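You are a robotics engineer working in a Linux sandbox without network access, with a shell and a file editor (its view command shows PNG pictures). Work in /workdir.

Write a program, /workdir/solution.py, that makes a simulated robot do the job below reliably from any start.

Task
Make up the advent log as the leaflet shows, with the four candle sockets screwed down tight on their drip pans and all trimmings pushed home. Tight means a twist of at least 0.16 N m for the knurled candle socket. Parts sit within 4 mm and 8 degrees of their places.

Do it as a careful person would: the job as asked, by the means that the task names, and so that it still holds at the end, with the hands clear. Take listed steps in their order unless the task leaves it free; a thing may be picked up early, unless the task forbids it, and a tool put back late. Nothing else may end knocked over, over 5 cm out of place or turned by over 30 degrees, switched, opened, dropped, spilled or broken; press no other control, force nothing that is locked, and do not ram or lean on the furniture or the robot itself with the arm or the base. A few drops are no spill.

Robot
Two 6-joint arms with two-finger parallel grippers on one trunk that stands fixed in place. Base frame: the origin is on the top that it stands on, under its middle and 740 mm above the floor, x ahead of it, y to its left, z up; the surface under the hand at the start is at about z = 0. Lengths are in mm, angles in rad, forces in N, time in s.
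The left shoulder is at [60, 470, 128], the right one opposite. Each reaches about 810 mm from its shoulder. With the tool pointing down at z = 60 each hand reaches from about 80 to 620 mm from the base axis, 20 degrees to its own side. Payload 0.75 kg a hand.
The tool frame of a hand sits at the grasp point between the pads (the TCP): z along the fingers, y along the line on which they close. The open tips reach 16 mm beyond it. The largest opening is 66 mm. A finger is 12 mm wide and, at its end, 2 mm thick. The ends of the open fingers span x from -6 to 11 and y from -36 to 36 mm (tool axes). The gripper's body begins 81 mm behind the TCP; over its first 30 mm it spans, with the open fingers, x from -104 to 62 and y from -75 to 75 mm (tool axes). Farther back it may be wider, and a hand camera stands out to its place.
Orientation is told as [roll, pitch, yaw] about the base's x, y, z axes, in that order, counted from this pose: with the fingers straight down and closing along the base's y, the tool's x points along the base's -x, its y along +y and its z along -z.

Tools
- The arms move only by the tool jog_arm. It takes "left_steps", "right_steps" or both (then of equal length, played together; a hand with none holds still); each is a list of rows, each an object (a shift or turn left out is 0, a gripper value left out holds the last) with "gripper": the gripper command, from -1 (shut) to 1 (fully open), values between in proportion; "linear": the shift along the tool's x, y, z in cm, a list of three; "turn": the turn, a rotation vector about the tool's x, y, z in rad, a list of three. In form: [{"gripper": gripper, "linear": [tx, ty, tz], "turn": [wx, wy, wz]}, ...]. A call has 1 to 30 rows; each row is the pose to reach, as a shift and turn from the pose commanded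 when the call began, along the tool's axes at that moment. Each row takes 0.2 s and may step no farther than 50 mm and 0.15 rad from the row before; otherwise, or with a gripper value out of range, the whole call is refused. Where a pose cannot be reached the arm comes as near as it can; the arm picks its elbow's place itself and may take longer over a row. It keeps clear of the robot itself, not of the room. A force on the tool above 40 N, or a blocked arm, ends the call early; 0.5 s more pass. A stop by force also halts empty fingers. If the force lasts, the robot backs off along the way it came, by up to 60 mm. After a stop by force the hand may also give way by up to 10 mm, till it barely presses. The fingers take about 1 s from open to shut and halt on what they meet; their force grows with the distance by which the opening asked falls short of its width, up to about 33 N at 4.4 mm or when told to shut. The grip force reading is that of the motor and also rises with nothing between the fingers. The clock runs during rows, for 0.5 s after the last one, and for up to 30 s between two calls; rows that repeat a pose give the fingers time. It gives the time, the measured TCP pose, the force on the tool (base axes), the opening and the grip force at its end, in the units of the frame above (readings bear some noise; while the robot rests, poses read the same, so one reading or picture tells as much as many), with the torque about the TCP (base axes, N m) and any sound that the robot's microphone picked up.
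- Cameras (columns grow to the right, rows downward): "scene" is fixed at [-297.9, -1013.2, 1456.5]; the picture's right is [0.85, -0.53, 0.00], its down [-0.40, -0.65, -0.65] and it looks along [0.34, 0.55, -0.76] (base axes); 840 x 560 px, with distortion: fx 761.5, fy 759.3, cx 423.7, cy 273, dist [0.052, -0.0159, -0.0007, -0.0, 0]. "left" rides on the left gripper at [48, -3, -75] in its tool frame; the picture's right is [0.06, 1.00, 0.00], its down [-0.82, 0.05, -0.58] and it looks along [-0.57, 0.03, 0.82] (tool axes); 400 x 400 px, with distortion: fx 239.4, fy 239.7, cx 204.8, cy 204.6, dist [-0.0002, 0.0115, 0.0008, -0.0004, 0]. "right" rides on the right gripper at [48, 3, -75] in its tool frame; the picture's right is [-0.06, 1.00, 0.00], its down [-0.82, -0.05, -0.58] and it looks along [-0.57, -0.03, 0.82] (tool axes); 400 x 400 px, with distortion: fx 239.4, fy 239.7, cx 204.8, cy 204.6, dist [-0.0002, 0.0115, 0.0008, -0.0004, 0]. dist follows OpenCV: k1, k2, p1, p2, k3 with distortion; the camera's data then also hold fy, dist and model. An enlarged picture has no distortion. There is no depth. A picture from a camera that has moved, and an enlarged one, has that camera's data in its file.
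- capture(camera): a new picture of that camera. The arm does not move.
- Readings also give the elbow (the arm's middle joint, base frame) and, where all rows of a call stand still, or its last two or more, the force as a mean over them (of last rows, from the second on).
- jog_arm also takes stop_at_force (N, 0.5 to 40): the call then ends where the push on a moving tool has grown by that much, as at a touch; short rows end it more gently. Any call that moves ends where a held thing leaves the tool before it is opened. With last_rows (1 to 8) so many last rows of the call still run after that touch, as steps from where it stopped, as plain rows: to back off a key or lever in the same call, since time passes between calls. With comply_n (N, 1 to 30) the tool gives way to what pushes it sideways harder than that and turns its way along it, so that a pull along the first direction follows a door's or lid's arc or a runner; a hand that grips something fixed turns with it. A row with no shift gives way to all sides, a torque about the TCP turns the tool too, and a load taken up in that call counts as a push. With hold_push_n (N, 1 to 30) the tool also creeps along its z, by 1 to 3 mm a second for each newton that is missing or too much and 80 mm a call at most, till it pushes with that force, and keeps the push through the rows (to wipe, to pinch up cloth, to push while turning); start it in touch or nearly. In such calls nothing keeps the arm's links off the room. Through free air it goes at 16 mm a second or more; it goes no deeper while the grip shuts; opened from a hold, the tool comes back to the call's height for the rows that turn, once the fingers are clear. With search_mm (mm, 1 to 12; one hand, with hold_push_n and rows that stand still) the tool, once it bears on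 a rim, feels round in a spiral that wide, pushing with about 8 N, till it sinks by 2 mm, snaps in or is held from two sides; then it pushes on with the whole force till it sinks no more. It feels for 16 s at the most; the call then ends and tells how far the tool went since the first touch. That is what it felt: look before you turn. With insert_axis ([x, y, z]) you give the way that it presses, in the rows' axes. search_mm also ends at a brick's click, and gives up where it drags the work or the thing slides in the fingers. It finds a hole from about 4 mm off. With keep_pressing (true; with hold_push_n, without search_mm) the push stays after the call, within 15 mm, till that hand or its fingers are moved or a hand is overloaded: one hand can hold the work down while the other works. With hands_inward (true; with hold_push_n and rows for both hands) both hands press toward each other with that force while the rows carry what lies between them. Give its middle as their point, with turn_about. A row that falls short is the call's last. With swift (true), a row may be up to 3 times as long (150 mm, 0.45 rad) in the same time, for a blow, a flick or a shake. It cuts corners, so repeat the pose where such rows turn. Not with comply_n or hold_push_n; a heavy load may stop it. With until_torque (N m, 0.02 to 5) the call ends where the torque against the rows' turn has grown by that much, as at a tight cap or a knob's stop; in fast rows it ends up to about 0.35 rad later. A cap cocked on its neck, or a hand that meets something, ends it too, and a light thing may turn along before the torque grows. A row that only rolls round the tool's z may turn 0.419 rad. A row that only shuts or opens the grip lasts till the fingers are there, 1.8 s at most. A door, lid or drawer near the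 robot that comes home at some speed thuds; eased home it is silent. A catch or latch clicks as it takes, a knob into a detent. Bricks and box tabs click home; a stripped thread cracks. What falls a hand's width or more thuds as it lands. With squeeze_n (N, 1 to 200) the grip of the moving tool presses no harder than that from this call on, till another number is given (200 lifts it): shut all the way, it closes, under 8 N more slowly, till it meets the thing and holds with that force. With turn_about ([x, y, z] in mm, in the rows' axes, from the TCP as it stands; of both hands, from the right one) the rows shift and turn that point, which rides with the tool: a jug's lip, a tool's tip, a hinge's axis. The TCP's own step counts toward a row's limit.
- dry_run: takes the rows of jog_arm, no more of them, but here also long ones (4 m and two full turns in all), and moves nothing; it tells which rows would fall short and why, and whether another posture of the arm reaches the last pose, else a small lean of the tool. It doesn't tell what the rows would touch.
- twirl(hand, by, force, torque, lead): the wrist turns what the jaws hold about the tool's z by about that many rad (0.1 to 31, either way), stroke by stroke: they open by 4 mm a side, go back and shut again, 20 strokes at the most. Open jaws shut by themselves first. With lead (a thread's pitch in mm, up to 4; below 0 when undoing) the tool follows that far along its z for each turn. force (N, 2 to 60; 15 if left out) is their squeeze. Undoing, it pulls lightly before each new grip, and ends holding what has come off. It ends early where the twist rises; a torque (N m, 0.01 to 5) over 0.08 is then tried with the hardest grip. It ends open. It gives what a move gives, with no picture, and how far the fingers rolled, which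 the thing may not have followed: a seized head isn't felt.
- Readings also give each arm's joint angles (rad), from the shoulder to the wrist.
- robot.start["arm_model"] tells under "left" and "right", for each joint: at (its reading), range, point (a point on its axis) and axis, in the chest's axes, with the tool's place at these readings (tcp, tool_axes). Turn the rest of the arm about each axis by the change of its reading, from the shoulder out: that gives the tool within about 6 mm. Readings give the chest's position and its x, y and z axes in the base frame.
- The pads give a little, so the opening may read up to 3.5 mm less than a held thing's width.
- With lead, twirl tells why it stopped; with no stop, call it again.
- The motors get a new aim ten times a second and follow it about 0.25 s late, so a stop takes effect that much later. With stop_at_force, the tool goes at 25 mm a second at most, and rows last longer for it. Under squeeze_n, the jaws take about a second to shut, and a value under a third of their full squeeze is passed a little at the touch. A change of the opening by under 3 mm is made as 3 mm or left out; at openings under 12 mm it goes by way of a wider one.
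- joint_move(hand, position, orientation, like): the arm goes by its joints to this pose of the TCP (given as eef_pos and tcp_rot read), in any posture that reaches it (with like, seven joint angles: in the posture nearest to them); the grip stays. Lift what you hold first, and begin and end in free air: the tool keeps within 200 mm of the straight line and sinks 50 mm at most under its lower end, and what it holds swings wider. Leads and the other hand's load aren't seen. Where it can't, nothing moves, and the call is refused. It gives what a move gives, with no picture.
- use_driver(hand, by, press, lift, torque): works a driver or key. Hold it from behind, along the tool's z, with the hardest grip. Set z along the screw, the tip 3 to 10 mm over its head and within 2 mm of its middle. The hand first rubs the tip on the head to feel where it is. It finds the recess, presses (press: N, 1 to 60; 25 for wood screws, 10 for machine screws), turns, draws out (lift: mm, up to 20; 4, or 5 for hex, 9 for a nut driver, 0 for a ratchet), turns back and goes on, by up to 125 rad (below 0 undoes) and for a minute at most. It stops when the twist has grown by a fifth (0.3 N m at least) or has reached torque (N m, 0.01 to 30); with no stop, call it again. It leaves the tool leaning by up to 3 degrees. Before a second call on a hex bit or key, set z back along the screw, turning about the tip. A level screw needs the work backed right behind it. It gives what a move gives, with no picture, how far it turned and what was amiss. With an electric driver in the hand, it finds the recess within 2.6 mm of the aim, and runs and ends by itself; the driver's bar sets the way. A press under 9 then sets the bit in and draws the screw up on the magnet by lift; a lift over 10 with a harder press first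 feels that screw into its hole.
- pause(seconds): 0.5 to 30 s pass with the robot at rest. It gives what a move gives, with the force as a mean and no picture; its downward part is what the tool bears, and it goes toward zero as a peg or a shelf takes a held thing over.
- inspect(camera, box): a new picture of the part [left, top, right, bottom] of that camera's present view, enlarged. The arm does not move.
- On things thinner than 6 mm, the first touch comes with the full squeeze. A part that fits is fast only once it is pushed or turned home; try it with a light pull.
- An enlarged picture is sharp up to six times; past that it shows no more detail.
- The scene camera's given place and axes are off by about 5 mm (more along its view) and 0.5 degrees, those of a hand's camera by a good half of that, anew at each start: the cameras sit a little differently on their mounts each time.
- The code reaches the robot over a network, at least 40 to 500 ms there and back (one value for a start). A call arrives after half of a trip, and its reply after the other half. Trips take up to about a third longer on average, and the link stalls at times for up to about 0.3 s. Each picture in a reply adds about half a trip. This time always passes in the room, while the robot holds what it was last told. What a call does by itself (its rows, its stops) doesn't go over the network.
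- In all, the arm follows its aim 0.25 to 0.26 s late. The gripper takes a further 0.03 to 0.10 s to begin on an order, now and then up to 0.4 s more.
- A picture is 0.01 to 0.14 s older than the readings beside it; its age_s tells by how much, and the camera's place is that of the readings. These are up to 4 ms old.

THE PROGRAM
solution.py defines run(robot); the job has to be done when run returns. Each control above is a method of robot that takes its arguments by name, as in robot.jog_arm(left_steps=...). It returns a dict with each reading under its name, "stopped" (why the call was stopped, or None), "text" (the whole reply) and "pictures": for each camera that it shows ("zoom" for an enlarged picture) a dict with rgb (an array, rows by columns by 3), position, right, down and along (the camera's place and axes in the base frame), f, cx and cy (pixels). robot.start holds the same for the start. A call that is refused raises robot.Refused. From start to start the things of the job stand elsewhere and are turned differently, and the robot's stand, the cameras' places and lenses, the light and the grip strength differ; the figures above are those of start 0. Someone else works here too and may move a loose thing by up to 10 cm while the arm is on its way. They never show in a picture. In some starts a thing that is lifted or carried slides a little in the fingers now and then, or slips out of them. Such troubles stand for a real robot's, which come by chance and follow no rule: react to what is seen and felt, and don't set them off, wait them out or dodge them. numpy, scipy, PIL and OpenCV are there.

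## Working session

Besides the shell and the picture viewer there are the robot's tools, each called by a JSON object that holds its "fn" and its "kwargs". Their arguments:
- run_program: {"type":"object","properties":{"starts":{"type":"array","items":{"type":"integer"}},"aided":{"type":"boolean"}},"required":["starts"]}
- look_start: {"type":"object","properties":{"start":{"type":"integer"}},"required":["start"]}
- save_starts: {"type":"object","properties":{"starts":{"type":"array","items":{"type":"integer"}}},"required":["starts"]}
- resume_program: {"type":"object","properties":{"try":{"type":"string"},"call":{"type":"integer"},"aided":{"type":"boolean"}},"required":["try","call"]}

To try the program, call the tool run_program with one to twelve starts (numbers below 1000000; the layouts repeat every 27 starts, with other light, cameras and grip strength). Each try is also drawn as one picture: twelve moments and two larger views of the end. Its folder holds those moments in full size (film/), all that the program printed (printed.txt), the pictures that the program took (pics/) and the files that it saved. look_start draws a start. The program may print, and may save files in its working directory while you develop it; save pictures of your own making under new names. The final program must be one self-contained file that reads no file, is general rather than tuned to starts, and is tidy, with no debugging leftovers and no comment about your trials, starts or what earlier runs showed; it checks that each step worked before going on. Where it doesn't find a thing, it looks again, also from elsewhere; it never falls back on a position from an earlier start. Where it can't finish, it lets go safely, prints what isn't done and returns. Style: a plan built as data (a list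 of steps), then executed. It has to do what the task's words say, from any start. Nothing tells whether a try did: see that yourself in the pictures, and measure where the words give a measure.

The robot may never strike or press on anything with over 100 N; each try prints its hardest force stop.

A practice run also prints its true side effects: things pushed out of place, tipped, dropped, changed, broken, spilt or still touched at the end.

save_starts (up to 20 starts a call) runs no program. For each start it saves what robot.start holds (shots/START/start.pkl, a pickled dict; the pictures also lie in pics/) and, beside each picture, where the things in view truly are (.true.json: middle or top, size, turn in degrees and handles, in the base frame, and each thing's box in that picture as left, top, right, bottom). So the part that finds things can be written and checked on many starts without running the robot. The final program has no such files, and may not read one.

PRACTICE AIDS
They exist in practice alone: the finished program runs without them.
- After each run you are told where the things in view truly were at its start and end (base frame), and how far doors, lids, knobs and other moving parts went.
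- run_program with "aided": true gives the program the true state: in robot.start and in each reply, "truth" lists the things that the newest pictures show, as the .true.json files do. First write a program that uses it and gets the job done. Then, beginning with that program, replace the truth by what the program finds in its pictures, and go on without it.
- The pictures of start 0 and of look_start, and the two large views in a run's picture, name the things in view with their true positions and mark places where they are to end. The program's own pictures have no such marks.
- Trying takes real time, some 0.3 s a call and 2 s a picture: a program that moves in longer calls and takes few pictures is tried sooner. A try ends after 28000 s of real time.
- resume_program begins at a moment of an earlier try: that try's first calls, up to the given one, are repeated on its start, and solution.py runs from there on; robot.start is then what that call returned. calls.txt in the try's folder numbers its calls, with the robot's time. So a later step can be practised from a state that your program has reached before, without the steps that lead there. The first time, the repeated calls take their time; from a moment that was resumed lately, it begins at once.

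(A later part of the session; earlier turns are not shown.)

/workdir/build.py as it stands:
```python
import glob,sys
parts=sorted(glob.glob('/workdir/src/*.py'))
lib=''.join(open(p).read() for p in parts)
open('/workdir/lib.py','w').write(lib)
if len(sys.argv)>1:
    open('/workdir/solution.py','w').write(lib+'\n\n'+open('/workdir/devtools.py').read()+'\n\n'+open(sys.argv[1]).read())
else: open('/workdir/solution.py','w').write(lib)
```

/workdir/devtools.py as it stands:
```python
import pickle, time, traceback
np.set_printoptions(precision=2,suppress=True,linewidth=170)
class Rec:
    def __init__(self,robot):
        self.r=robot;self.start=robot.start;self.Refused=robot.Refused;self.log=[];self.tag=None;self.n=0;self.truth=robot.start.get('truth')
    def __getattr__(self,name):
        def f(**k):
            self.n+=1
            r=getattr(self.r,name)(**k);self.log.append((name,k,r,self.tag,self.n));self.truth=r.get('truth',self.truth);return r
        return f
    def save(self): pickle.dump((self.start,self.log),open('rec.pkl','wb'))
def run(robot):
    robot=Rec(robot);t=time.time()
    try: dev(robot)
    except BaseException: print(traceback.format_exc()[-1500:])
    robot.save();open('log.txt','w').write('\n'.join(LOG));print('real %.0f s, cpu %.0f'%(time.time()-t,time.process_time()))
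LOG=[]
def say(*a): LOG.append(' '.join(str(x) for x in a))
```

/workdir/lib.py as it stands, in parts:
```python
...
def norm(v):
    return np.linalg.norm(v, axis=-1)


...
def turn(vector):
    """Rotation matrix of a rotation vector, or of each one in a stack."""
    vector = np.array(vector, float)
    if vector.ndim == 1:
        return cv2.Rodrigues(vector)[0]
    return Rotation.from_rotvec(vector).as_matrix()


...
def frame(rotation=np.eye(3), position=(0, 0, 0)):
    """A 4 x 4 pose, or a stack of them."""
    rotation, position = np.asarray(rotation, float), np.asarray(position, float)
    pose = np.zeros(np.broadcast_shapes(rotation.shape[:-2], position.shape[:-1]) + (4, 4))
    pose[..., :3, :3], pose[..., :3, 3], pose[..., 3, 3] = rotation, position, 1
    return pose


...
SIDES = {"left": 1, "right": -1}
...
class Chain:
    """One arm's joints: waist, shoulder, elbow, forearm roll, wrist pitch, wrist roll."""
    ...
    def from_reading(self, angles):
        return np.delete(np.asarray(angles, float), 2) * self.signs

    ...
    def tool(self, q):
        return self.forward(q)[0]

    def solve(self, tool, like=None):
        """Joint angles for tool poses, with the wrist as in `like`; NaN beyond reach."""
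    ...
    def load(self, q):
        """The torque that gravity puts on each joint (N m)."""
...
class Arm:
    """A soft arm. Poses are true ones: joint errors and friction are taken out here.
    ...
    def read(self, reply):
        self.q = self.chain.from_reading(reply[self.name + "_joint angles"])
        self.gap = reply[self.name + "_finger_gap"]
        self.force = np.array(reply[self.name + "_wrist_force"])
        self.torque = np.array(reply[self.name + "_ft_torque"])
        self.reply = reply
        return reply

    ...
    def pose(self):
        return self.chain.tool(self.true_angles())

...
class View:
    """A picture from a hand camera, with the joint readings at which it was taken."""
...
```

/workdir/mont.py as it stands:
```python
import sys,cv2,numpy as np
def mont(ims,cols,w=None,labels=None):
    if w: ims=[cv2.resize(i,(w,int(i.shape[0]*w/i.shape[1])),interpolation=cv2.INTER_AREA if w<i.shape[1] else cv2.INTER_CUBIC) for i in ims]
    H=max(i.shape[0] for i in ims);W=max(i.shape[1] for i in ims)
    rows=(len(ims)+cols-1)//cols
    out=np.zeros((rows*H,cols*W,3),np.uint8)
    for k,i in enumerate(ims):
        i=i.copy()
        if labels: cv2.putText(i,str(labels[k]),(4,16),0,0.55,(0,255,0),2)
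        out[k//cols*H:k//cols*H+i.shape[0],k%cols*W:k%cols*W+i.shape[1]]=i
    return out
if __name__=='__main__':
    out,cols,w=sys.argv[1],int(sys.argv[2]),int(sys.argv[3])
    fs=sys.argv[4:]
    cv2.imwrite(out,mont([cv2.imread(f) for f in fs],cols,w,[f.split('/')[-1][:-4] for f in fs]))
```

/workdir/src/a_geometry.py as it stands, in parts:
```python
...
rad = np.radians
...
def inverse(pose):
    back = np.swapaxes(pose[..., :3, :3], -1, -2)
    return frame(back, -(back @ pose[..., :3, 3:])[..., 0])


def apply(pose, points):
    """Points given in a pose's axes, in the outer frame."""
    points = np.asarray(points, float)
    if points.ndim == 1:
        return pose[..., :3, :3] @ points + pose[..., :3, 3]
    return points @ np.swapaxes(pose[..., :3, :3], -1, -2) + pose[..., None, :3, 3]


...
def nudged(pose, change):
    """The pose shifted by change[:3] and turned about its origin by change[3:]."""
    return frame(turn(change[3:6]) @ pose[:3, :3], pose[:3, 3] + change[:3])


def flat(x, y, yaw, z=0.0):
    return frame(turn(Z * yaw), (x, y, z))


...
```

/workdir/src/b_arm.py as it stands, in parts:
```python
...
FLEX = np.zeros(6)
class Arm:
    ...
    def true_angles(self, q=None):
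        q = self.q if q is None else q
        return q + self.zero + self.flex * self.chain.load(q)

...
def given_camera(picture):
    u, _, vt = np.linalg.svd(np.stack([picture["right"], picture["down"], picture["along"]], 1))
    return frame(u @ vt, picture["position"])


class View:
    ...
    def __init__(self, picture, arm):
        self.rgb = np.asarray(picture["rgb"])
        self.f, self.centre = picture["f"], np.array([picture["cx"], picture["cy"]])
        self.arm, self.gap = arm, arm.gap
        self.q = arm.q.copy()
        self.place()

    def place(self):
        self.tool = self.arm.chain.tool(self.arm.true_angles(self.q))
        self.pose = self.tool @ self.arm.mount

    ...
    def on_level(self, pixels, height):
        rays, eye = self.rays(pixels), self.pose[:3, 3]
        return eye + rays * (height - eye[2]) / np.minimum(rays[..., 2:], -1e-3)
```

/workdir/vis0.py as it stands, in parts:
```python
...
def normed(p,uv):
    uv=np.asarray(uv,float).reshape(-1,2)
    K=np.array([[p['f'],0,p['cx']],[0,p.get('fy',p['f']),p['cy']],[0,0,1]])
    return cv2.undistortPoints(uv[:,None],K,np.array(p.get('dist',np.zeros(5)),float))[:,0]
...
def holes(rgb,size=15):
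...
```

View /workdir/start0/pics/000_scene.png

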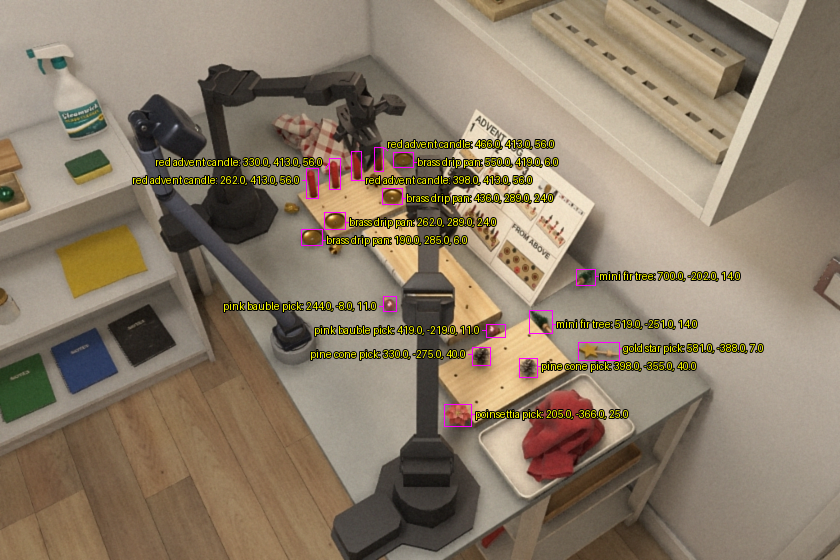

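```bash
cd /workdir && cat > sv.py <<'E'
from lib import *
import pickle
np.set_printoptions(precision=2,suppress=True,linewidth=200)
start,log=pickle.load(open('runs/007_start5/rec.pkl','rb'))
ch={n:Chain(n,start) for n in SIDES}
aim={}
c=0
for name,k,r,tag,n in log:
    if name=='joint_move':
        h=k['hand'];aim[h]=ch[h].from_reading(k['like'])
    elif name=='jog_arm':
        h='left' if 'left_steps' in k else 'right'
        row=k[h+'_steps'][-1]
        if 'linear' not in row: continue
        T=ch[h].tool(aim[h])@frame(turn(row['turn']),np.array(row['linear'])*10)
        aim[h]=ch[h].solve(T,aim[h])
    else: continue
    if tag=='servo':
        q=ch[h].from_reading(r[h+'_joint angles'])
        if name=='joint_move': print()
        print(name[:3],'aim',np.degrees(aim[h]),'q',np.degrees(q),'d',np.degrees(aim[h]-q),np.array(r[h+'_eef_pos'])-ch[h].tool(q)[:3,3],'%.1f'%r['time_s'])
        c+=1
        if c>34: break
print(r['text'])
E
python3 sv.py
```

```text
joi aim [-50.4    1.58  85.24   7.66  91.29 -80.69] q [-50.08   1.38  86.4    7.22  90.7  -80.62] d [-0.32  0.2  -1.17  0.44  0.59 -0.07] [ 0.17 -0.01 -0.07] 38.7
jog aim [-50.34   2.25  96.86   7.78  79.5  -82.61] q [-50.42   2.12  96.89   7.62  79.58 -82.1 ] d [ 0.08  0.13 -0.03  0.15 -0.09 -0.51] [-0.16  0.28 -0.2 ] 40.5
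jog aim [-50.07   2.44  95.95   7.78  80.   -82.9 ] q [-50.08   2.29  96.89   7.62  79.7  -82.62] d [ 0.01  0.15 -0.94  0.15  0.3  -0.28] [-0.33 -0.56  0.12] 41.5
jog aim [-50.19   2.44  95.82   7.78  80.15 -82.22] q [-50.08   2.41  96.6    7.62  79.93 -82.1 ] d [-0.11  0.03 -0.78  0.15  0.22 -0.12] [-0.49 -0.36 -0.22] 42.5
jog aim [-50.31   0.37  96.74   7.78  79.71 -82.67] q [-50.19   2.41  96.72   7.68  79.98 -82.22] d [-0.12 -2.04  0.02  0.1  -0.28 -0.45] [ 0.44 -0.1   0.36] 43.6
jog aim [-50.31   0.27  96.74   7.48  79.57 -82.84] q [-50.31   2.18  96.77   7.62  79.7  -82.91] d [-0.01 -1.91 -0.04 -0.15 -0.13  0.07] [ 0.3   0.47 -0.42] 44.6
jog aim [-50.15   2.82  98.62   7.48  77.48 -82.68] q [-50.19   2.81  98.61   7.39  77.69 -82.68] d [ 0.04  0.01  0.01  0.08 -0.21  0.  ] [ 0.35 -0.16  0.33] 46.2

joi aim [-58.05  27.1   48.03  -1.37 104.21 -87.5 ] q [-57.93  27.1   49.27  -1.09 103.71 -87.38] d [-0.12 -0.   -1.25 -0.28  0.5  -0.13] [ 0.14 -0.1   0.46] 48.0
jog aim [-58.03  22.66  63.8   -1.28  90.93 -87.16] q [-57.93  25.32  63.43  -1.32  91.1  -87.38] d [-0.1  -2.67  0.38  0.04 -0.17  0.22] [0.33 0.17 0.51] 49.9
jog aim [-58.12  22.49  64.16  -1.28  90.93 -86.9 ] q [-57.98  25.32  63.48  -1.32  91.27 -87.32] d [-0.14 -2.83  0.68  0.04 -0.34  0.42] [-0.24  0.05  0.31] 50.9
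jog aim [-58.12  22.32  64.47  -1.28  90.78 -86.69] q [-57.98  24.98  64.23  -1.32  90.93 -87.09] d [-0.14 -2.66  0.24  0.04 -0.15  0.4 ] [ 0.13 -0.14 -0.48] 51.9
jog aim [-58.12  24.98  63.03  -1.28  91.04 -86.69] q [-57.98  25.61  63.31  -1.32  90.99 -86.69] d [-0.14 -0.63 -0.29  0.04  0.06 -0.  ] [-0.32  0.01 -0.07] 52.9
jog aim [-58.12  22.57  63.97  -1.28  91.18 -87.15] q [-57.98  25.5   63.48  -1.32  91.27 -86.69] d [-0.14 -2.92  0.49  0.04 -0.09 -0.46] [-0.32  0.09 -0.34] 54.0
jog aim [-58.12  22.53  66.46  -1.28  88.67 -87.15] q [-57.98  25.32  66.12  -1.32  89.21 -86.69] d [-0.14 -2.8   0.34  0.04 -0.54 -0.46] [ 0.13 -0.26  0.6 ] 55.4

joi aim [-62.14  -4.18  93.21  19.24  78.76 -63.14] q [-61.88  -2.18  92.99  18.62  79.01 -63.43] d [-0.26 -2.    0.22  0.62 -0.25  0.28] [0.3  0.23 0.31] 56.7
jog aim [-62.09  -0.99 103.28  20.35  68.09 -67.28] q [-61.99  -0.8  102.9   19.71  68.53 -66.92] d [-0.1  -0.19  0.38  0.64 -0.44 -0.36] [0.36 0.05 0.37] 58.5
jog aim [-62.21  -0.99 103.28  20.82  68.09 -67.56] q [-61.99  -0.8  103.08  20.23  68.3  -67.21] d [-0.21 -0.19  0.21  0.6  -0.21 -0.35] [-0.21  0.1  -0.22] 59.6
jog aim [-62.32  -0.99 102.4   20.82  68.35 -67.56] q [-62.11  -0.69 102.9   20.28  68.3  -67.38] d [-0.22 -0.31 -0.5   0.54  0.06 -0.18] [-0.05  0.35  0.2 ] 60.6
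jog aim [-62.32  -2.88 102.4   20.25  68.53 -67.15] q [-62.22  -0.8  102.9   20.28  68.58 -67.21] d [-0.1  -2.08 -0.5  -0.03 -0.06  0.06] [0.16 0.21 0.07] 61.6
jog aim [-62.08  -2.88 102.4   20.14  68.23 -67.15] q [-62.22  -0.97 102.9   20.23  68.58 -67.21] d [ 0.15 -1.91 -0.5  -0.08 -0.36  0.06] [0.19 0.04 0.49] 62.7
jog aim [-62.06  -0.5  104.94  21.03  66.06 -68.27] q [-62.22  -0.29 104.68  20.8   66.52 -68.12] d [ 0.17 -0.21  0.26  0.23 -0.46 -0.15] [ 0.47 -0.02 -0.2 ] 64.3

joi aim [ -68.44   -3.39   89.13    5.53   94.33 -115.41] q [ -68.18   -1.6    90.01    5.61   93.91 -114.99] d [-0.26 -1.78 -0.88 -0.08  0.42 -0.42] [-0.05 -0.1   0.29] 65.7
jog aim [ -68.39   -0.85  100.52    5.56   82.68 -116.5 ] q [ -68.18   -0.92  100.73    5.5    82.62 -116.2 ] d [-0.21  0.07 -0.21  0.06  0.06 -0.31] [-0.16 -0.42  0.52] 67.5
jog aim [ -68.62   -0.59   99.77    5.56   83.13 -116.63] q [ -68.53   -0.8   100.73    5.5    82.68 -116.48] d [-0.1   0.21 -0.95  0.06  0.46 -0.15] [ 0.14 -0.15  0.19] 68.6
jog aim [ -68.38   -0.45   99.3     5.56   83.53 -116.3 ] q [ -68.53   -0.57  100.38    5.5    83.02 -116.48] d [ 0.15  0.13 -1.08  0.06  0.51  0.18] [ 0.25 -0.08  0.49] 69.6
jog aim [ -68.26   -2.57   99.17    5.56   83.53 -116.14] q [ -68.41   -0.69  100.1     5.5    83.31 -116.31] d [ 0.15 -1.88 -0.93  0.06  0.22  0.17] [ 0.16 -0.04  0.32] 70.6
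jog aim [ -68.26   -2.57  100.23    5.56   82.97 -116.14] q [ -68.41   -0.8   100.21    5.5    82.91 -116.31] d [ 0.15 -1.77  0.01  0.06  0.06  0.17] [ 0.18  0.21 -0.03] 71.7
jog aim [ -68.26   -0.18  102.11    5.91   80.81 -116.73] q [ -68.18   -0.4   101.99    5.79   81.19 -116.43] d [-0.08  0.22  0.12  0.13 -0.38 -0.31] [-0.44  0.08 -0.68] 73.3

joi aim [-57.75  22.28  57.05  -1.82 113.71  -7.46] q [-57.98  22.52  57.93  -1.6  113.5   -7.68] d [ 0.24 -0.24 -0.87 -0.21  0.2   0.21] [0.27 0.27 0.01] 75.5
jog aim [-57.8   18.88  70.95  -1.67 101.25  -7.07] q [-57.93  21.31  70.82  -1.6  101.7   -7.39] d [ 0.13 -2.43  0.13 -0.07 -0.45  0.32] [-0.05  0.08  0.05] 77.3
jog aim [-57.6   18.88  70.95  -1.78 101.04  -6.89] q [-57.81  21.2   71.1   -1.72 101.18  -7.28] d [ 0.21 -2.32 -0.16 -0.07 -0.15  0.39] [ 0.15 -0.32 -0.  ] 78.3
jog aim [-57.52  21.31  70.05  -1.78 101.64  -6.82] q [-57.52  21.43  70.99  -1.72 101.18  -6.88] d [ 0.   -0.12 -0.94 -0.07  0.46  0.06] [0.24 0.21 0.36] 79.4
jog aim [-57.75  18.96  69.93  -1.78 101.94  -7.35] q [-57.58  21.43  70.07  -1.72 101.99  -7.22] d [-0.17 -2.47 -0.14 -0.07 -0.04 -0.13] [-0.32 -0.12  0.66] 80.4
jog aim [-57.9   18.89  70.77  -1.78 101.3   -7.35] q [-57.81  21.31  70.47  -1.72 101.53  -7.28] d [-0.09 -2.42  0.29 -0.07 -0.23 -0.07] [ 0.01 -0.21 -0.24] 81.4
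jog aim [-57.74  21.44  73.09  -1.78  99.05  -7.  ] q [-57.81  21.49  73.22  -1.72  99.18  -6.99] d [ 0.07 -0.05 -0.14 -0.07 -0.13 -0.01] [ 0.13 -0.31  0.36] 83.0
time_s: 83.0
left_eef_pos: [276.9, 114.2, 167.2]
left_tcp_rot: [0.0, 0.243, -0.887]
left_wrist_force: [1.6, -1.4, 3.8]
left_ft_torque: [0.14, 0.17, 0.04]
left_finger_gap: 66.0
left_gripper_force: 0.0
left_joint angles: [1.009, 0.375, 0.0, 1.278, 0.03, 1.731, 0.122]
left_elbow: [147.9, 330.0, 384.9]
right_eef_pos: [275.9, -471.0, 300.8]
right_tcp_rot: [0.004, -0.005, -0.002]
right_wrist_force: [-0.2, 0.0, 0.3]
right_ft_torque: [0.0, 0.02, -0.01]
right_finger_gap: 66.0
right_gripper_force: 0.0
right_joint angles: [-0.007, -0.443, 0.0, 1.758, 0.003, 1.824, -0.005]
right_elbow: [-15.0, -469.0, 425.0]
left joints allow a turn about the tool's z of: [3.142, -2.793]
chest position: [-0.0, -0.1, 128.0]
chest axes: [[1.0, 0.0, 0.0], [0.0, 1.0, 0.0], [0.0, 0.0, 1.0]]
```

```bash
cd /workdir && cat > t.py <<'E'
import pickle,cv2,numpy as np
from mont import mont
start,log=pickle.load(open('runs/007_start5/rec.pkl','rb'))
s2,log2=pickle.load(open('runs/007_start13/rec.pkl','rb'))
ims=[];lab=[]
for name,k,r,tag,n in log+log2:
    if tag and tag.startswith('part') and name=='inspect':
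        ims.append(r['pictures']['zoom']['rgb'][...,::-1]);lab.append(tag[5:20])
print(len(ims))
cv2.imwrite('v/a.png',mont(ims[:24],6,300,lab))
ims=[r['pictures']['zoom']['rgb'][...,::-1] for name,k,r,tag,n in log if tag in('grip','fing') and name=='inspect']
cv2.imwrite('v/b.png',mont(ims,5,380))
print(start['truth'][0],start['truth'][-1])
E
python3 t.py
```

```text
34
{'name': 'brass drip pan', 'centre': [262.0, 289.0, 24.0], 'size': [54.0, 54.0, 11.0], 'yaw': -90.0, 'tilt': 0, 'foot_top_z': [18.0, 29.0]} {'name': 'poinsettia pick', 'centre': [197.0, -322.0, 25.0], 'size': [52.0, 52.0, 49.0], 'yaw': 77.0, 'tilt': 0, 'foot_top_z': [0.0, 49.0]}
```

View /workdir/v/a.png

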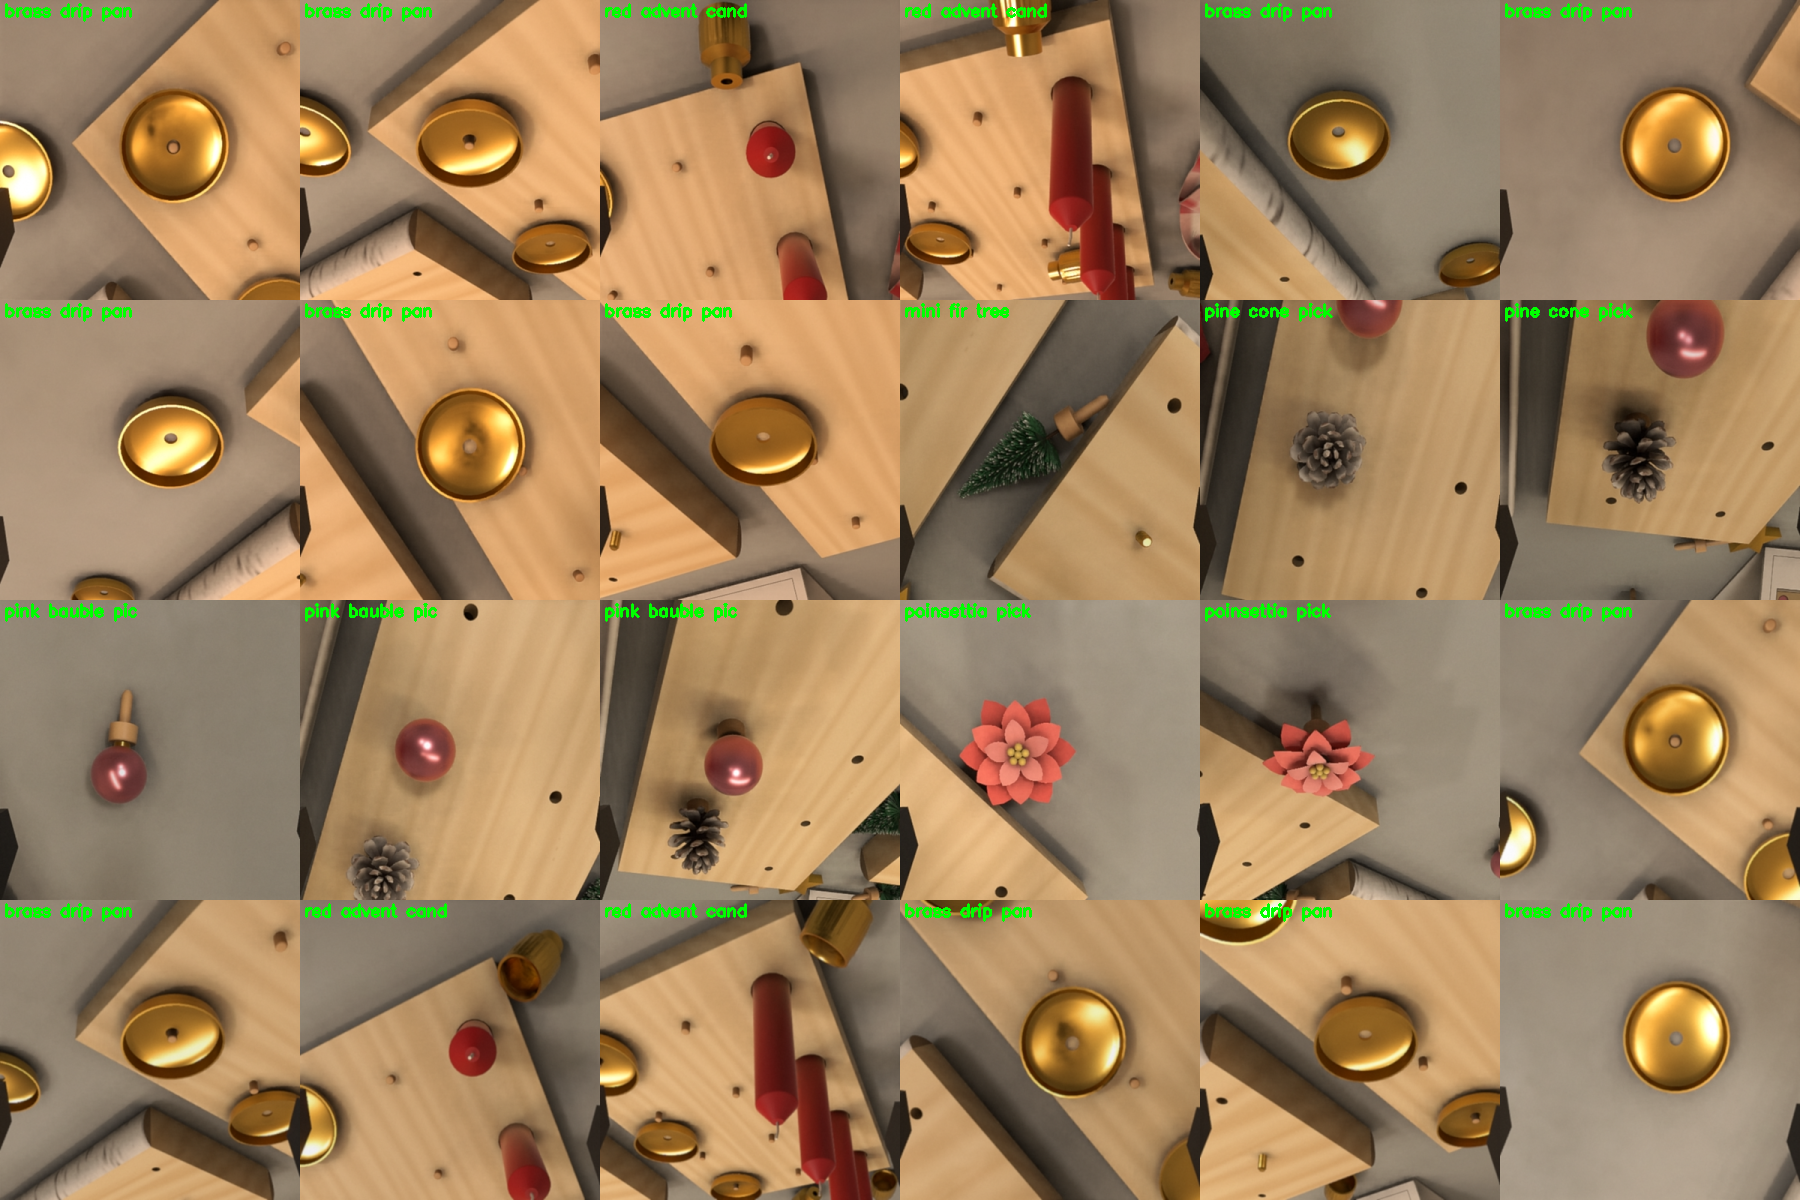

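View /workdir/v/b.png

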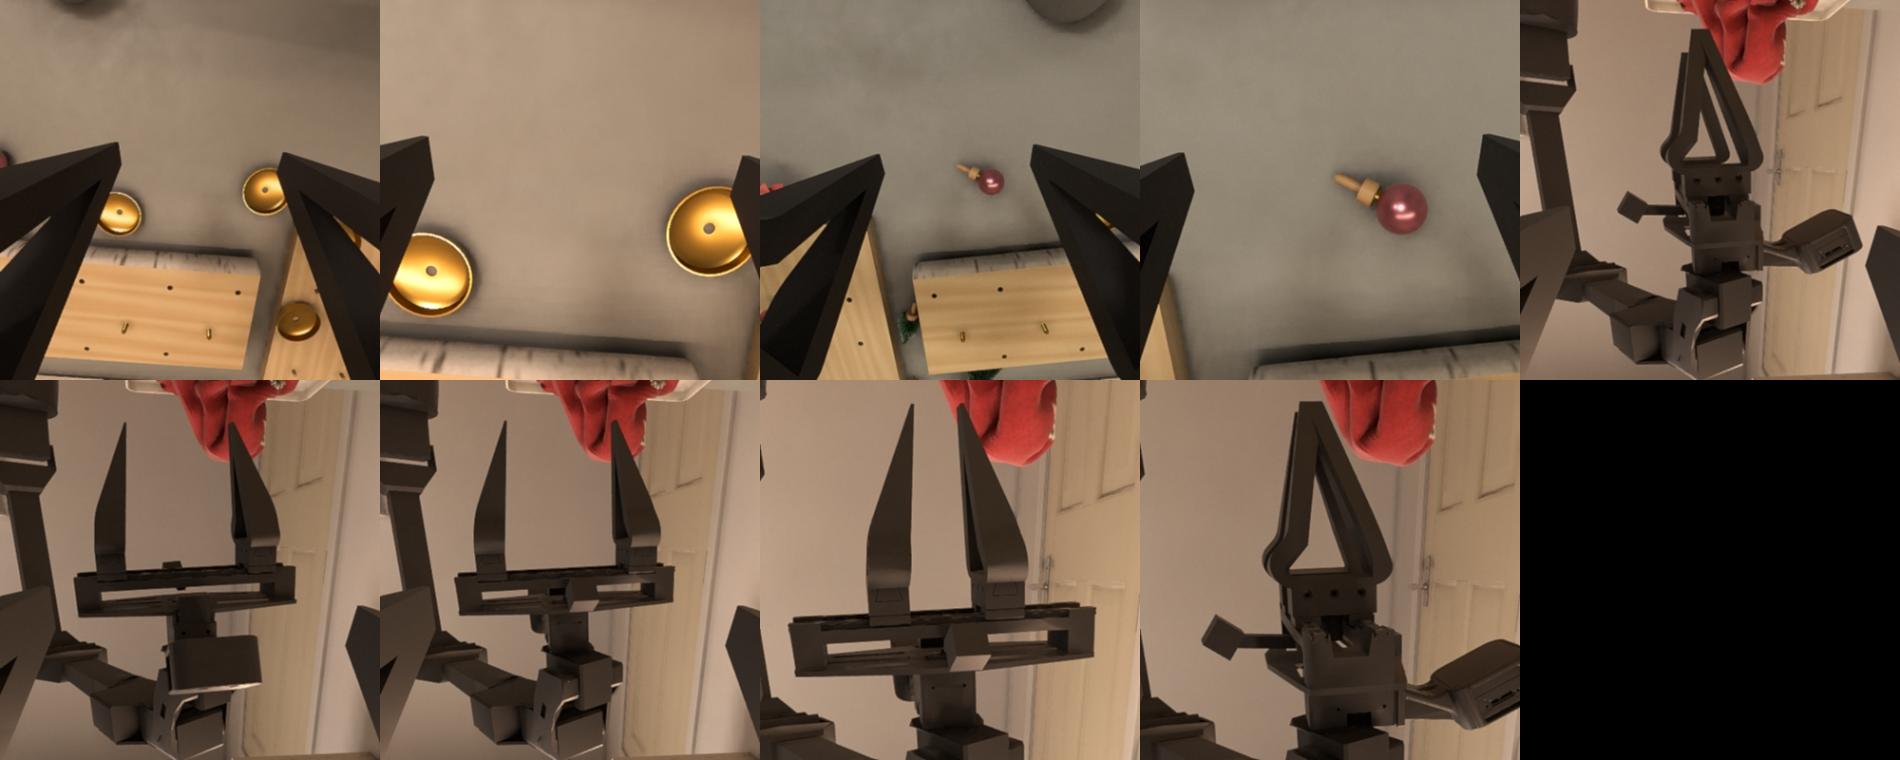

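```bash
cd /workdir && cat > replay.py <<'E'
"dev: rebuild arms and views from a recording"
import pickle,sys
from lib import *
from mont import mont
np.set_printoptions(precision=2,suppress=True,linewidth=200)
class Fake:
    def __init__(s,start): s.start=start
def load(path):
    start,log=pickle.load(open(path+'/rec.pkl','rb'))
    rb=Fake(start);arms={n:Arm(rb,n) for n in SIDES};views=[]
    for name,k,r,tag,n in log:
        if name=='inspect' and k['camera'] in arms:
            a=arms[k['camera']];a.read(r);v=View(r['pictures']['zoom'],a);v.tag=tag;v.n=n;v.reply=r;v.box=k['box'];views.append(v)
    return start,log,arms,views
E
cat > t.py <<'E'
from replay import *
import vis0
start,log,arms,views=load('runs/007_start5')
# pixel centre convention
i=[j for j,l in enumerate(log) if l[3]=='zoomtest']
for j in i:
    z=log[j][2]['pictures']['zoom'];c=log[j-1][2]['pictures'];c=c[list(c)[0]];w=log[j-2][2]['pictures']['zoom']
    print({k:v for k,v in z.items() if k in('f','cx','cy','fy')},{k:v for k,v in w.items() if k in('f','cx','cy','fy')},{k:v for k,v in c.items() if k in('f','cx','cy','fy','dist')})
    hz=vis0.holes(z['rgb'],25);hw=vis0.holes(w['rgb']);hc=vis0.holes(c['rgb'])
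    nz=(hz[:,:2]-[z['cx'],z['cy']])/z['f']*240;nw=(hw[:,:2]-[w['cx'],w['cy']])/w['f']*240;nc=vis0.normed(c,hc[:,:2])*240
    for p in nz:
        print(p,nw[norm(nw-p).argmin()]-p,nc[norm(nc-p).argmin()]-p)
for v in views[:6]:
    r=v.reply;h=v.arm.name;p=r['pictures']['zoom']
    q=np.radians(np.round(np.degrees(v.q),1))
    print(np.degrees(v.q),np.array(r[h+'_eef_pos'])-v.arm.chain.tool(v.q)[:3,3],np.array(r[h+'_eef_pos'])-v.arm.chain.tool(q)[:3,3],p['position']-v.pose[:3,3])
print(log[3][2].keys(), log[3][2].get('left_joint angles'))
E
python3 t.py
```

```text
Traceback (most recent call last):
  File "/workdir/t.py", line 3, in <module>
    start,log,arms,views=load('runs/007_start5')
                         ~~~~^^^^^^^^^^^^^^^^^^^
  File "/workdir/replay.py", line 13, in load
    a=arms[k['camera']];a.read(r);v=View(r['pictures']['zoom'],a);v.tag=tag;v.n=n;v.reply=r;v.box=k['box'];views.append(v)
                        ~~~~~~^^^
  File "/workdir/lib.py", line 206, in read
    self.q = self.chain.from_reading(reply[self.name + "_joint angles"])
                                     ~~~~~^^^^^^^^^^^^^^^^^^^^^^^^^^^^^
KeyError: 'left_joint angles'
```

```bash
cd /workdir && cat > replay.py <<'E'
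"dev: rebuild arms and views from a recording"
import pickle,sys
from lib import *
from mont import mont
np.set_printoptions(precision=2,suppress=True,linewidth=200)
class Fake:
    def __init__(s,start): s.start=start
def load(path):
    start,log=pickle.load(open(path+'/rec.pkl','rb'))
    rb=Fake(start);arms={n:Arm(rb,n) for n in SIDES};views=[]
    for name,k,r,tag,n in log:
        for a in arms.values():
            if a.name+'_joint angles' in r: a.read(r)
        if name=='inspect' and k['camera'] in arms:
            a=arms[k['camera']];v=View(r['pictures']['zoom'],a);v.tag=tag;v.n=n;v.reply=a.reply;v.pic=r['pictures']['zoom'];v.box=k['box'];views.append(v)
    return start,log,arms,views
E
sed -i "s/p=r\['pictures'\]\['zoom'\]$/p=v.pic/" t.py; python3 t.py
```

```text
{'f': 479.0, 'cx': 209.5, 'cy': 408.1} {'f': 240.7, 'cx': 204.3, 'cy': 204.8} {'f': 239.4, 'cx': 204.8, 'cy': 204.6, 'fy': 239.7, 'dist': array([-0.   ,  0.011,  0.001, -0.   ,  0.   ])}
[  83.212 -201.032] [-85.952 102.466] [  3.064 104.734]
[  54.484 -196.063] [-57.223  97.497] [31.793 99.765]
[  78.771 -182.86 ] [-81.511  84.294] [ 7.505 86.562]
[  62.633 -166.65 ] [-65.372  68.084] [23.644 70.352]
[  70.262 -133.961] [-73.001  35.396] [16.015 37.664]
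[  82.009 -101.769] [56.441 43.615] [4.267 5.471]
[ -3.156 -98.702] [0.417 0.136] [-0.174 -0.232]
[-53.724 -75.633] [0.377 0.022] [-0.233 -0.294]
[ -4.396 -53.026] [0.194 0.421] [-0.233 -0.075]
[-62.557 -29.35 ] [0.228 0.199] [-0.143  0.066]
[-21.605 -18.553] [0.197 0.127] [-0.204 -0.185]
{'f': 479.0, 'cx': 209.5, 'cy': 408.1} {'f': 240.7, 'cx': 204.3, 'cy': 204.8} {'f': 239.4, 'cx': 204.8, 'cy': 204.6, 'fy': 239.7, 'dist': array([-0.   ,  0.011,  0.001, -0.   ,  0.   ])}
[ -45.337 -111.608] [ 0.13  -0.491] [-0.178 -0.271]
[ 31.401 -94.298] [ 0.166 -0.248] [-0.139 -0.286]
[-26.249 -50.892] [ 0.149 -0.13 ] [-0.274  0.663]
[ 58.526 -34.513] [-0.105  0.004] [-0.223 -0.184]
[  8.173 -10.558] [-0.067 -0.304] [-0.211 -0.228]
[-38.102   8.995  82.277   0.172  88.522  66.291] [ 0.052 -0.318  0.159] [-0.015 -0.405  0.313] [-0.313  0.266 -0.724]
[-16.501 -11.803 113.618 -24.523  73.51    6.704] [0.175 0.205 0.406] [0.048 0.159 0.355] [-0.123  0.301 -0.24 ]
[-45.722   0.802  75.401  -0.172 103.82  -18.277] [ 0.072 -0.122  0.019] [-0.004 -0.104 -0.   ] [-0.684 -0.21  -0.079]
[-45.722   0.802  75.401  -0.172 103.82  -18.277] [ 0.072 -0.122  0.019] [-0.004 -0.104 -0.   ] [-0.684 -0.21   0.021]
[ -47.613   -1.375   90.699    5.672   77.12  -163.006] [0.011 0.324 0.599] [-0.132  0.211  0.404] [ 1.445  0.804 -0.002]
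[-32.716  -6.99   98.721  -0.     88.178  -1.089] [ 0.026  0.554 -0.158] [-0.008  0.469 -0.322] [-0.304  0.485 -0.314]
dict_keys(['stopped', 'text', '1.01 times; it has an f, cx and cy of its own', 'truth', 'pictures']) None
```

```bash
cd /workdir && cat > t.py <<'E'
from replay import *
start,log,arms,views=load('runs/007_start5')
np.set_printoptions(precision=6)
print({k:v for k,v in views[0].pic.items() if k!='rgb'})
print({k:v for k,v in start['pictures']['left'].items() if k!='rgb'})
print([l for l in log if l[0]=='inspect'][0][2]['text'])
np.set_printoptions(precision=2)
for h in arms:
    a=arms[h];vs=[v for v in views if v.arm is a]
    M=np.array([inverse(a.chain.tool(v.q))@given_camera(v.pic) for v in vs])
    print(np.median(M[:,:3,3],0),a.mount[:3,3],M[:,:3,3].std(0))
    m=frame(Rotation.from_matrix(M[:,:3,:3]).mean().as_matrix(),np.median(M[:,:3,3],0))
    print(np.round(m,4).tolist())
    for v in vs[:12]:
        q=a.chain.solve(given_camera(v.pic)@inverse(m),v.q);print(np.degrees(q),np.degrees(q-v.q),v.pic.get('age_s'))
E
python3 t.py
```

```text
{'position': array([389.2, 266.3, 283.2]), 'right': array([ 0.9816, -0.1912,  0.0042]), 'down': array([-0.1586, -0.8016,  0.5764]), 'along': array([-0.1068, -0.5664, -0.8172]), 'f': 240.7, 'cx': 204.3, 'cy': 204.8, 'age_s': 0.08}
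{'position': array([291.3, 244.4, 301.3]), 'right': array([-0.0595,  0.9982,  0.0062]), 'down': array([0.8218, 0.0454, 0.5679]), 'along': array([ 0.5666,  0.0389, -0.8231]), 'f': 239.4, 'cx': 204.8, 'cy': 204.6, 'fy': 239.7, 'dist': array([-0.0002,  0.0115,  0.0008, -0.0004,  0.    ]), 'model': 'radial', 'age_s': 0.076}
1.01 times; it has an f, cx and cy of its own
[ 47.79  -2.39 -74.89] [ 47.29  -2.11 -75.33] [0.49 0.43 0.62]
[[0.0608, -0.8163, -0.5744, 47.7906], [0.9982, 0.0503, 0.0342, -2.3874], [0.001, -0.5754, 0.8179, -74.8906], [0.0, 0.0, 0.0, 1.0]]
[-38.12   8.95  82.37   0.07  88.38  66.38] [-0.02 -0.05  0.09 -0.1  -0.14  0.09] 0.08
[-16.31 -11.77 113.58 -24.61  73.56   6.74] [ 0.19  0.03 -0.04 -0.09  0.05  0.04] 0.098
[-45.79   0.84  75.28  -0.09 103.91 -18.27] [-0.07  0.04 -0.12  0.09  0.09  0.  ] 0.102
[-45.81   0.84  75.25  -0.02 103.92 -18.28] [-0.09  0.04 -0.15  0.15  0.1  -0.  ] 0.095
[ -47.32   -1.42   90.7     5.42   77.15 -162.71] [ 0.29 -0.05 -0.   -0.25  0.03  0.3 ] 0.089
[-32.6   -6.95  98.67  -0.09  88.3   -0.88] [ 0.12  0.04 -0.05 -0.09  0.12  0.2 ] 0.081
[-55.58  -9.77 105.57  10.54  72.89 -90.32] [ 0.23  0.02 -0.03 -0.17  0.01  0.21] 0.099
[ -42.69   11.51   69.9    -0.28   98.76 -125.95] [ 0.23  0.22 -0.18 -0.17  0.15  0.16] 0.087
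[  6.34  -0.92 103.44 -42.67  92.7  -55.07] [ 0.26  0.16 -0.15 -0.16  0.22  0.1 ] 0.081
[-56.71  18.97  46.23  -0.31 114.73 -51.57] [ 0.07  0.18 -0.18 -0.03  0.13  0.06] 0.088
[-88.62 -39.18 128.78  37.57  82.63 -10.43] [-0.04 -0.16  0.21 -0.02 -0.05 -0.12] 0.098
[-23.26  -7.05  87.5   -0.13  99.5   50.84] [ 0.12  0.05 -0.11 -0.13  0.09  0.02] 0.098
[ 48.37   3.2  -75.25] [ 48.88   2.82 -75.63] [0.31 0.41 0.54]
[[-0.0602, -0.8174, -0.573, 48.3724], [0.9982, -0.0493, -0.0344, 3.1958], [-0.0001, -0.574, 0.8189, -75.2492], [0.0, 0.0, 0.0, 1.0]]
[47.15  1.48 79.24 -0.35 99.19 51.6 ] [ 0.06 -0.01 -0.05 -0.07  0.07 -0.03] 0.101
[ 52.1    5.07  86.77  -2.2   75.44 -28.31] [ 0.08 -0.03 -0.04  0.09 -0.07 -0.12] 0.075
[50.91 14.5  74.32  0.08 91.17 32.94] [-0.08  0.01  0.    0.08  0.07  0.05] 0.1
[50.9  14.53 74.26  0.12 91.2  32.94] [-0.09  0.03 -0.05  0.12  0.1   0.06] 0.082
[57.16 13.59 78.39  6.12 68.94 70.19] [-0.03 -0.1   0.18  0.04 -0.04  0.12] 0.094
[ 57.16  28.59  49.94  -0.27 101.6   53.89] [-0.02 -0.   -0.08 -0.09  0.18 -0.02] 0.089
[ 58.33  18.87  62.54 -10.86  92.2  -51.63] [ 0.11 -0.03  0.03  0.02  0.01 -0.12] 0.106
[ 57.99  40.22  18.64  -0.17 120.41  15.4 ] [ 0.   -0.   -0.27  0.    0.03  0.1 ] 0.1
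[ 49.99  34.87  22.85   0.61 119.39 -45.79] [-0.03  0.09 -0.07  0.1   0.1  -0.01] 0.101
[ 48.44  22.11  58.5   -0.15  99.36 -39.04] [ 0.03 -0.01  0.11  0.02 -0.05  0.15] 0.099
[ 49.6  -18.24 107.81  -6.06  75.52  -1.09] [ 0.1  -0.13  0.09 -0.04  0.01  0.12] 0.093
[ 47.41  17.72  48.2    0.16 113.89 -24.04] [-0.09  0.13 -0.22  0.28  0.1  -0.03] 0.084
```

```bash
cd /workdir && python3 - <<'E'
s=open('src/b_arm.py').read()
s=s.replace('np.array([picture["cx"], picture["cy"]])','np.array([picture["cx"], picture["cy"]]) - 0.5')
open('src/b_arm.py','w').write(s)
E
cat > src/c_calib.py <<'E'


# -------------------------------------------------------------- calibration

LOG_HOLES = np.array([[-50, -178, 0], [-50, -100, 0], [-50, 0, 0], [-50, 100, 0], [-50, 178, 0],
                      [50, -100, 0], [50, 0, 0], [50, 100, 0]], float)
LOG_HEIGHT = 35.5


def disc(size):
    size = int(size) | 1
    return cv2.getStructuringElement(cv2.MORPH_ELLIPSE, (size, size))


def dark_dots(view, distance):
    """Pixel centres of drilled holes: small dark spots with bare wood all round."""
    width = 6.5 * view.f / distance
    rgb = cv2.GaussianBlur(view.rgb.astype("f"), (0, 0), 0.6)
    darkness = 1 - rgb[..., 0] / np.maximum(cv2.morphologyEx(rgb[..., 0], cv2.MORPH_CLOSE, disc(2 * width + 5)), 1)
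    labels, _ = ndimage.label(darkness > 0.33)
    dots = []
    for label, (rows, columns) in enumerate(ndimage.find_objects(labels), 1):
        top, bottom, left, right = rows.start - 4, rows.stop + 4, columns.start - 4, columns.stop + 4
        if min(top, left) < 0 or max(bottom, right) > len(rgb):
            continue
        window = np.s_[top:bottom, left:right]
        spot = (labels[window] == label).astype("u1")
        ring = rgb[window][cv2.dilate(spot, disc(9)) > cv2.dilate(spot, disc(5))]
        wood = (ring[:, 0] > 1.3 * ring[:, 2]) & (ring[:, 0] > 0.75 * np.median(ring[:, 0])) & (ring[:, 0] > 90)
        red, _, blue = rgb[window][spot > 0].mean(0)
        if spot.sum() < 3 or wood.mean() < 0.93 or darkness[window].max() < 0.45 or blue < 0.3 * red:
            continue
        weight = np.clip(darkness[window] - 0.08, 0, 0.45) * cv2.dilate(spot, disc(3))
        dots.append(np.add(ndimage.center_of_mass(weight)[::-1], (left, top)))
    return np.array(dots).reshape(-1, 2)


def match_pattern(points, pattern, near, reach, tolerance, swivel=0.35):
    """The flat pose, not far from `near`, that lays the most of a pattern on the points."""
    best, best_score = None, 0
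    expected = apply(near, pattern)[:, :2]
    for (i, j), (k, m) in itertools.product(itertools.combinations(range(len(pattern)), 2),
                                            itertools.permutations(range(len(points)), 2)):
        a, b = expected[j] - expected[i], points[m, :2] - points[k, :2]
        yaw = math.atan2(a[0] * b[1] - a[1] * b[0], a @ b)
        if abs(yaw) > swivel or abs(norm(a) - norm(b)) > tolerance:
            continue
        pose = frame(turn(Z * yaw) @ near[:3, :3], near[:3, 3])
        pose[:2, 3] += (points[k, :2] + points[m, :2]) / 2 - apply(pose, (pattern[i] + pattern[j]) / 2)[:2]
        shift = norm(pose[:3, 3] - near[:3, 3])
        misses = norm(apply(pose, pattern)[:, None, :2] - points[:, :2]).min(1)
        score = np.clip(1.5 - misses / tolerance, 0, 1).sum() - 0.3 * shift / reach
        if shift < reach and score > best_score:
            best, best_score = pose, score
    return best, best_score


class Calibration:
    """Finds the joints' zero errors, the cameras' mounts and the log's pose from pictures of its holes."""

    def __init__(self, arms):
        self.arms = list(arms)
        self.nominal = [arm.mount.copy() for arm in self.arms]
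        self.log = flat(375, 30, 0, LOG_HEIGHT)
        self.sightings = []
        self.values = np.zeros(4 + 15 * len(self.arms))

    def add(self, view):
        """Note the log's holes in a picture; gives how many were found."""
        dots = dark_dots(view, norm(view.pose[:3, 3] - self.log[:3, 3]))
        known = sum(seen.arm is view.arm for seen, _, _ in self.sightings)
        points = view.on_level(dots, self.log[2, 3])
        reach, tolerance, least = (120, 12, 5) if known == 0 else (60, 9, 4) if known < 4 else (15, 4, 2)
        pose, _ = match_pattern(points, LOG_HOLES, self.log, reach, tolerance)
        if pose is None:
            return 0
        misses = norm(apply(pose, LOG_HOLES)[:, None] - points)
        found = misses.min(1) < 1.5 * tolerance
        if found.sum() < least:
            return 0
        self.sightings.append((view, LOG_HOLES[found], dots[misses.argmin(1)[found]]))
        self.solve()
        return found.sum()

    def use(self, values):
        self.log = flat(375 + 40 * values[0], 30 + 60 * values[1], 0.1 * values[2], LOG_HEIGHT + 1.5 * values[3])
        for arm, nominal, own in zip(self.arms, self.nominal, values[4:].reshape(-1, 15)):
            arm.zero = rad([1, 1, 1, 2, 3, 3]) * own[:6]
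            arm.mount = nudged(nominal, np.r_[2.5 * own[6:9], rad(0.35) * own[9:12]])
            arm.flex = FLEX + rad(own[12:] * [0.05, 0.1, 0.3]) @ np.eye(6)[[1, 2, 4]]

    def misses(self, values):
        """How far each hole lies from where it is expected (mrad)."""
        self.use(values)
        misses = []
        for arm in self.arms:
            own = [sighting for sighting in self.sightings if sighting[0].arm is arm]
            if own:
                cameras = arm.chain.tool(arm.true_angles(np.array([view.q for view, _, _ in own]))) @ arm.mount
                for to_camera, (view, holes, dots) in zip(inverse(cameras) @ self.log, own):
                    local = apply(to_camera, holes)
                    misses.append(1000 * (local[:, :2] / local[:, 2:] - (dots - view.centre) / view.f))
        return np.concatenate(misses)

    def solve(self):
        def residuals(values):
            misses = self.misses(values) / 2.0
            return np.r_[(misses / (1 + (norm(misses)[:, None] / 3) ** 2) ** 0.25).ravel(), values]

        self.values = least_squares(residuals, self.values, method="lm", xtol=1e-4, ftol=1e-4).x
        self.use(self.values)
E
python3 build.py; cat > t.py <<'E'
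from replay import *
import time
for path in ('runs/007_start5','runs/007_start13'):
  for mode in (0,1):
    start,log,arms,views=load(path)
    if mode:
        for a in arms.values():
            vs=[v for v in views if v.arm is a]
            M=np.array([inverse(a.chain.tool(v.q))@given_camera(v.pic) for v in vs])
            a.mount=frame(Rotation.from_matrix(M[:,:3,:3]).mean().as_matrix(),np.median(M[:,:3,3],0))
            for v in vs: v.q=a.chain.solve(given_camera(v.pic)@inverse(a.mount),v.q)
    c=Calibration(arms.values());t=time.time();o=[]
    for v in views:
        if v.tag=='cal': v.place();o.append(int(c.add(v)))
    m=c.misses(c.values)
    print(o,'rms mrad',m.std().round(2),'log',c.log[:3,3],np.degrees(c.log[1,0]).round(2),'%.1fs'%(time.time()-t))
    for a,n in zip(c.arms,c.nominal): print('  ',np.degrees(a.zero),a.mount[:3,3]-n[:3,3],np.degrees(a.flex))
    print(c.values)
E
python3 t.py
```

```text
[5, 4, 4, 0, 0, 4, 0, 3, 7, 2, 2, 5, 3, 2, 0, 0, 5, 6, 6, 6, 7, 6, 7, 3, 5, 0, 7, 3] rms mrad 1.81 log [380.37  10.18  37.99] 0.05 3.8s
   [ 0.61 -0.31  0.03 -1.58 -0.35 -0.15] [-3.54 -3.    5.33] [ 0.    0.03 -0.06  0.   -0.04  0.  ]
   [-1.06 -0.73 -0.07  3.22  0.1   0.91] [ 0.35 -2.85  0.74] [ 0.    0.01 -0.04  0.   -0.37  0.  ]
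[ 0.13 -0.33  0.01  1.66  0.61 -0.31  0.03 -0.79 -0.12 -0.05 -1.42 -1.2   2.13 -0.23  0.08  0.14  0.53 -0.57 -0.14 -1.06 -0.73 -0.07  1.61  0.03  0.3   0.14 -1.14  0.3  -0.86 -0.55  0.17  0.17 -0.4
 -1.24]
[5, 4, 4, 0, 0, 4, 0, 3, 7, 2, 2, 5, 3, 2, 0, 0, 5, 6, 6, 6, 7, 6, 7, 3, 5, 0, 7, 3] rms mrad 1.57 log [380.23  10.57  38.24] -0.06 3.7s
   [ 0.55 -0.27 -0.32 -1.44 -0.29 -0.12] [-3.25 -2.51  3.96] [0.   0.04 0.02 0.   0.16 0.  ]
   [-1.26 -0.66 -0.28  3.51  0.1   0.88] [ 0.63 -1.99  0.14] [ 0.    0.01 -0.04  0.   -0.21  0.  ]
[ 0.13 -0.32 -0.01  1.83  0.55 -0.27 -0.32 -0.72 -0.1  -0.04 -1.3  -1.    1.58  0.25  0.34  0.12  0.77  0.17  0.52 -1.26 -0.66 -0.28  1.76  0.03  0.29  0.25 -0.79  0.06 -0.07  0.1   0.13  0.19 -0.4
 -0.7 ]
[0, 0, 0, 0, 0, 0, 0, 0, 5, 0, 0, 4, 0, 0, 0, 6, 4, 6, 6, 8, 6, 7, 7, 3, 6, 2, 6, 3] rms mrad 1.3 log [370.12  10.76  36.59] 0.01 2.9s
   [-0.16 -0.71 -0.09 -2.04 -0.21  4.55] [ 1.4   0.23 -0.33] [ 0.   -0.01  0.    0.    0.01  0.  ]
   [-0.23  0.12  0.08  0.77  2.    0.71] [-2.9  -4.51  1.04] [ 0.   -0.03 -0.07  0.    0.18  0.  ]
[-0.12 -0.32  0.    0.72 -0.16 -0.71 -0.09 -1.02 -0.07  1.52  0.56  0.09 -0.13  0.33  0.41  0.16 -0.24  0.01  0.03 -0.23  0.12  0.08  0.38  0.67  0.24 -1.16 -1.8   0.42 -1.51 -0.27  0.23 -0.69 -0.69
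  0.6 ]
[0, 0, 0, 0, 0, 0, 0, 0, 5, 0, 0, 4, 0, 0, 0, 6, 4, 6, 6, 8, 6, 7, 7, 3, 6, 2, 6, 3] rms mrad 1.0 log [370.47  10.52  36.65] -0.06 2.7s
   [-0.19 -0.61 -0.12 -2.02 -0.27  4.49] [ 1.52  0.8  -0.2 ] [ 0.   -0.01 -0.    0.    0.    0.  ]
   [-0.23  0.1  -0.13  0.71  1.94  0.66] [-1.93 -4.43  0.56] [ 0.   -0.01 -0.04  0.   -0.    0.  ]
[-0.11 -0.32 -0.01  0.77 -0.19 -0.61 -0.12 -1.01 -0.09  1.5   0.61  0.32 -0.08  0.17  0.5   0.13 -0.2  -0.01  0.02 -0.23  0.1  -0.13  0.35  0.65  0.22 -0.77 -1.77  0.23 -1.46 -0.32  0.23 -0.29 -0.42
 -0.  ]
```

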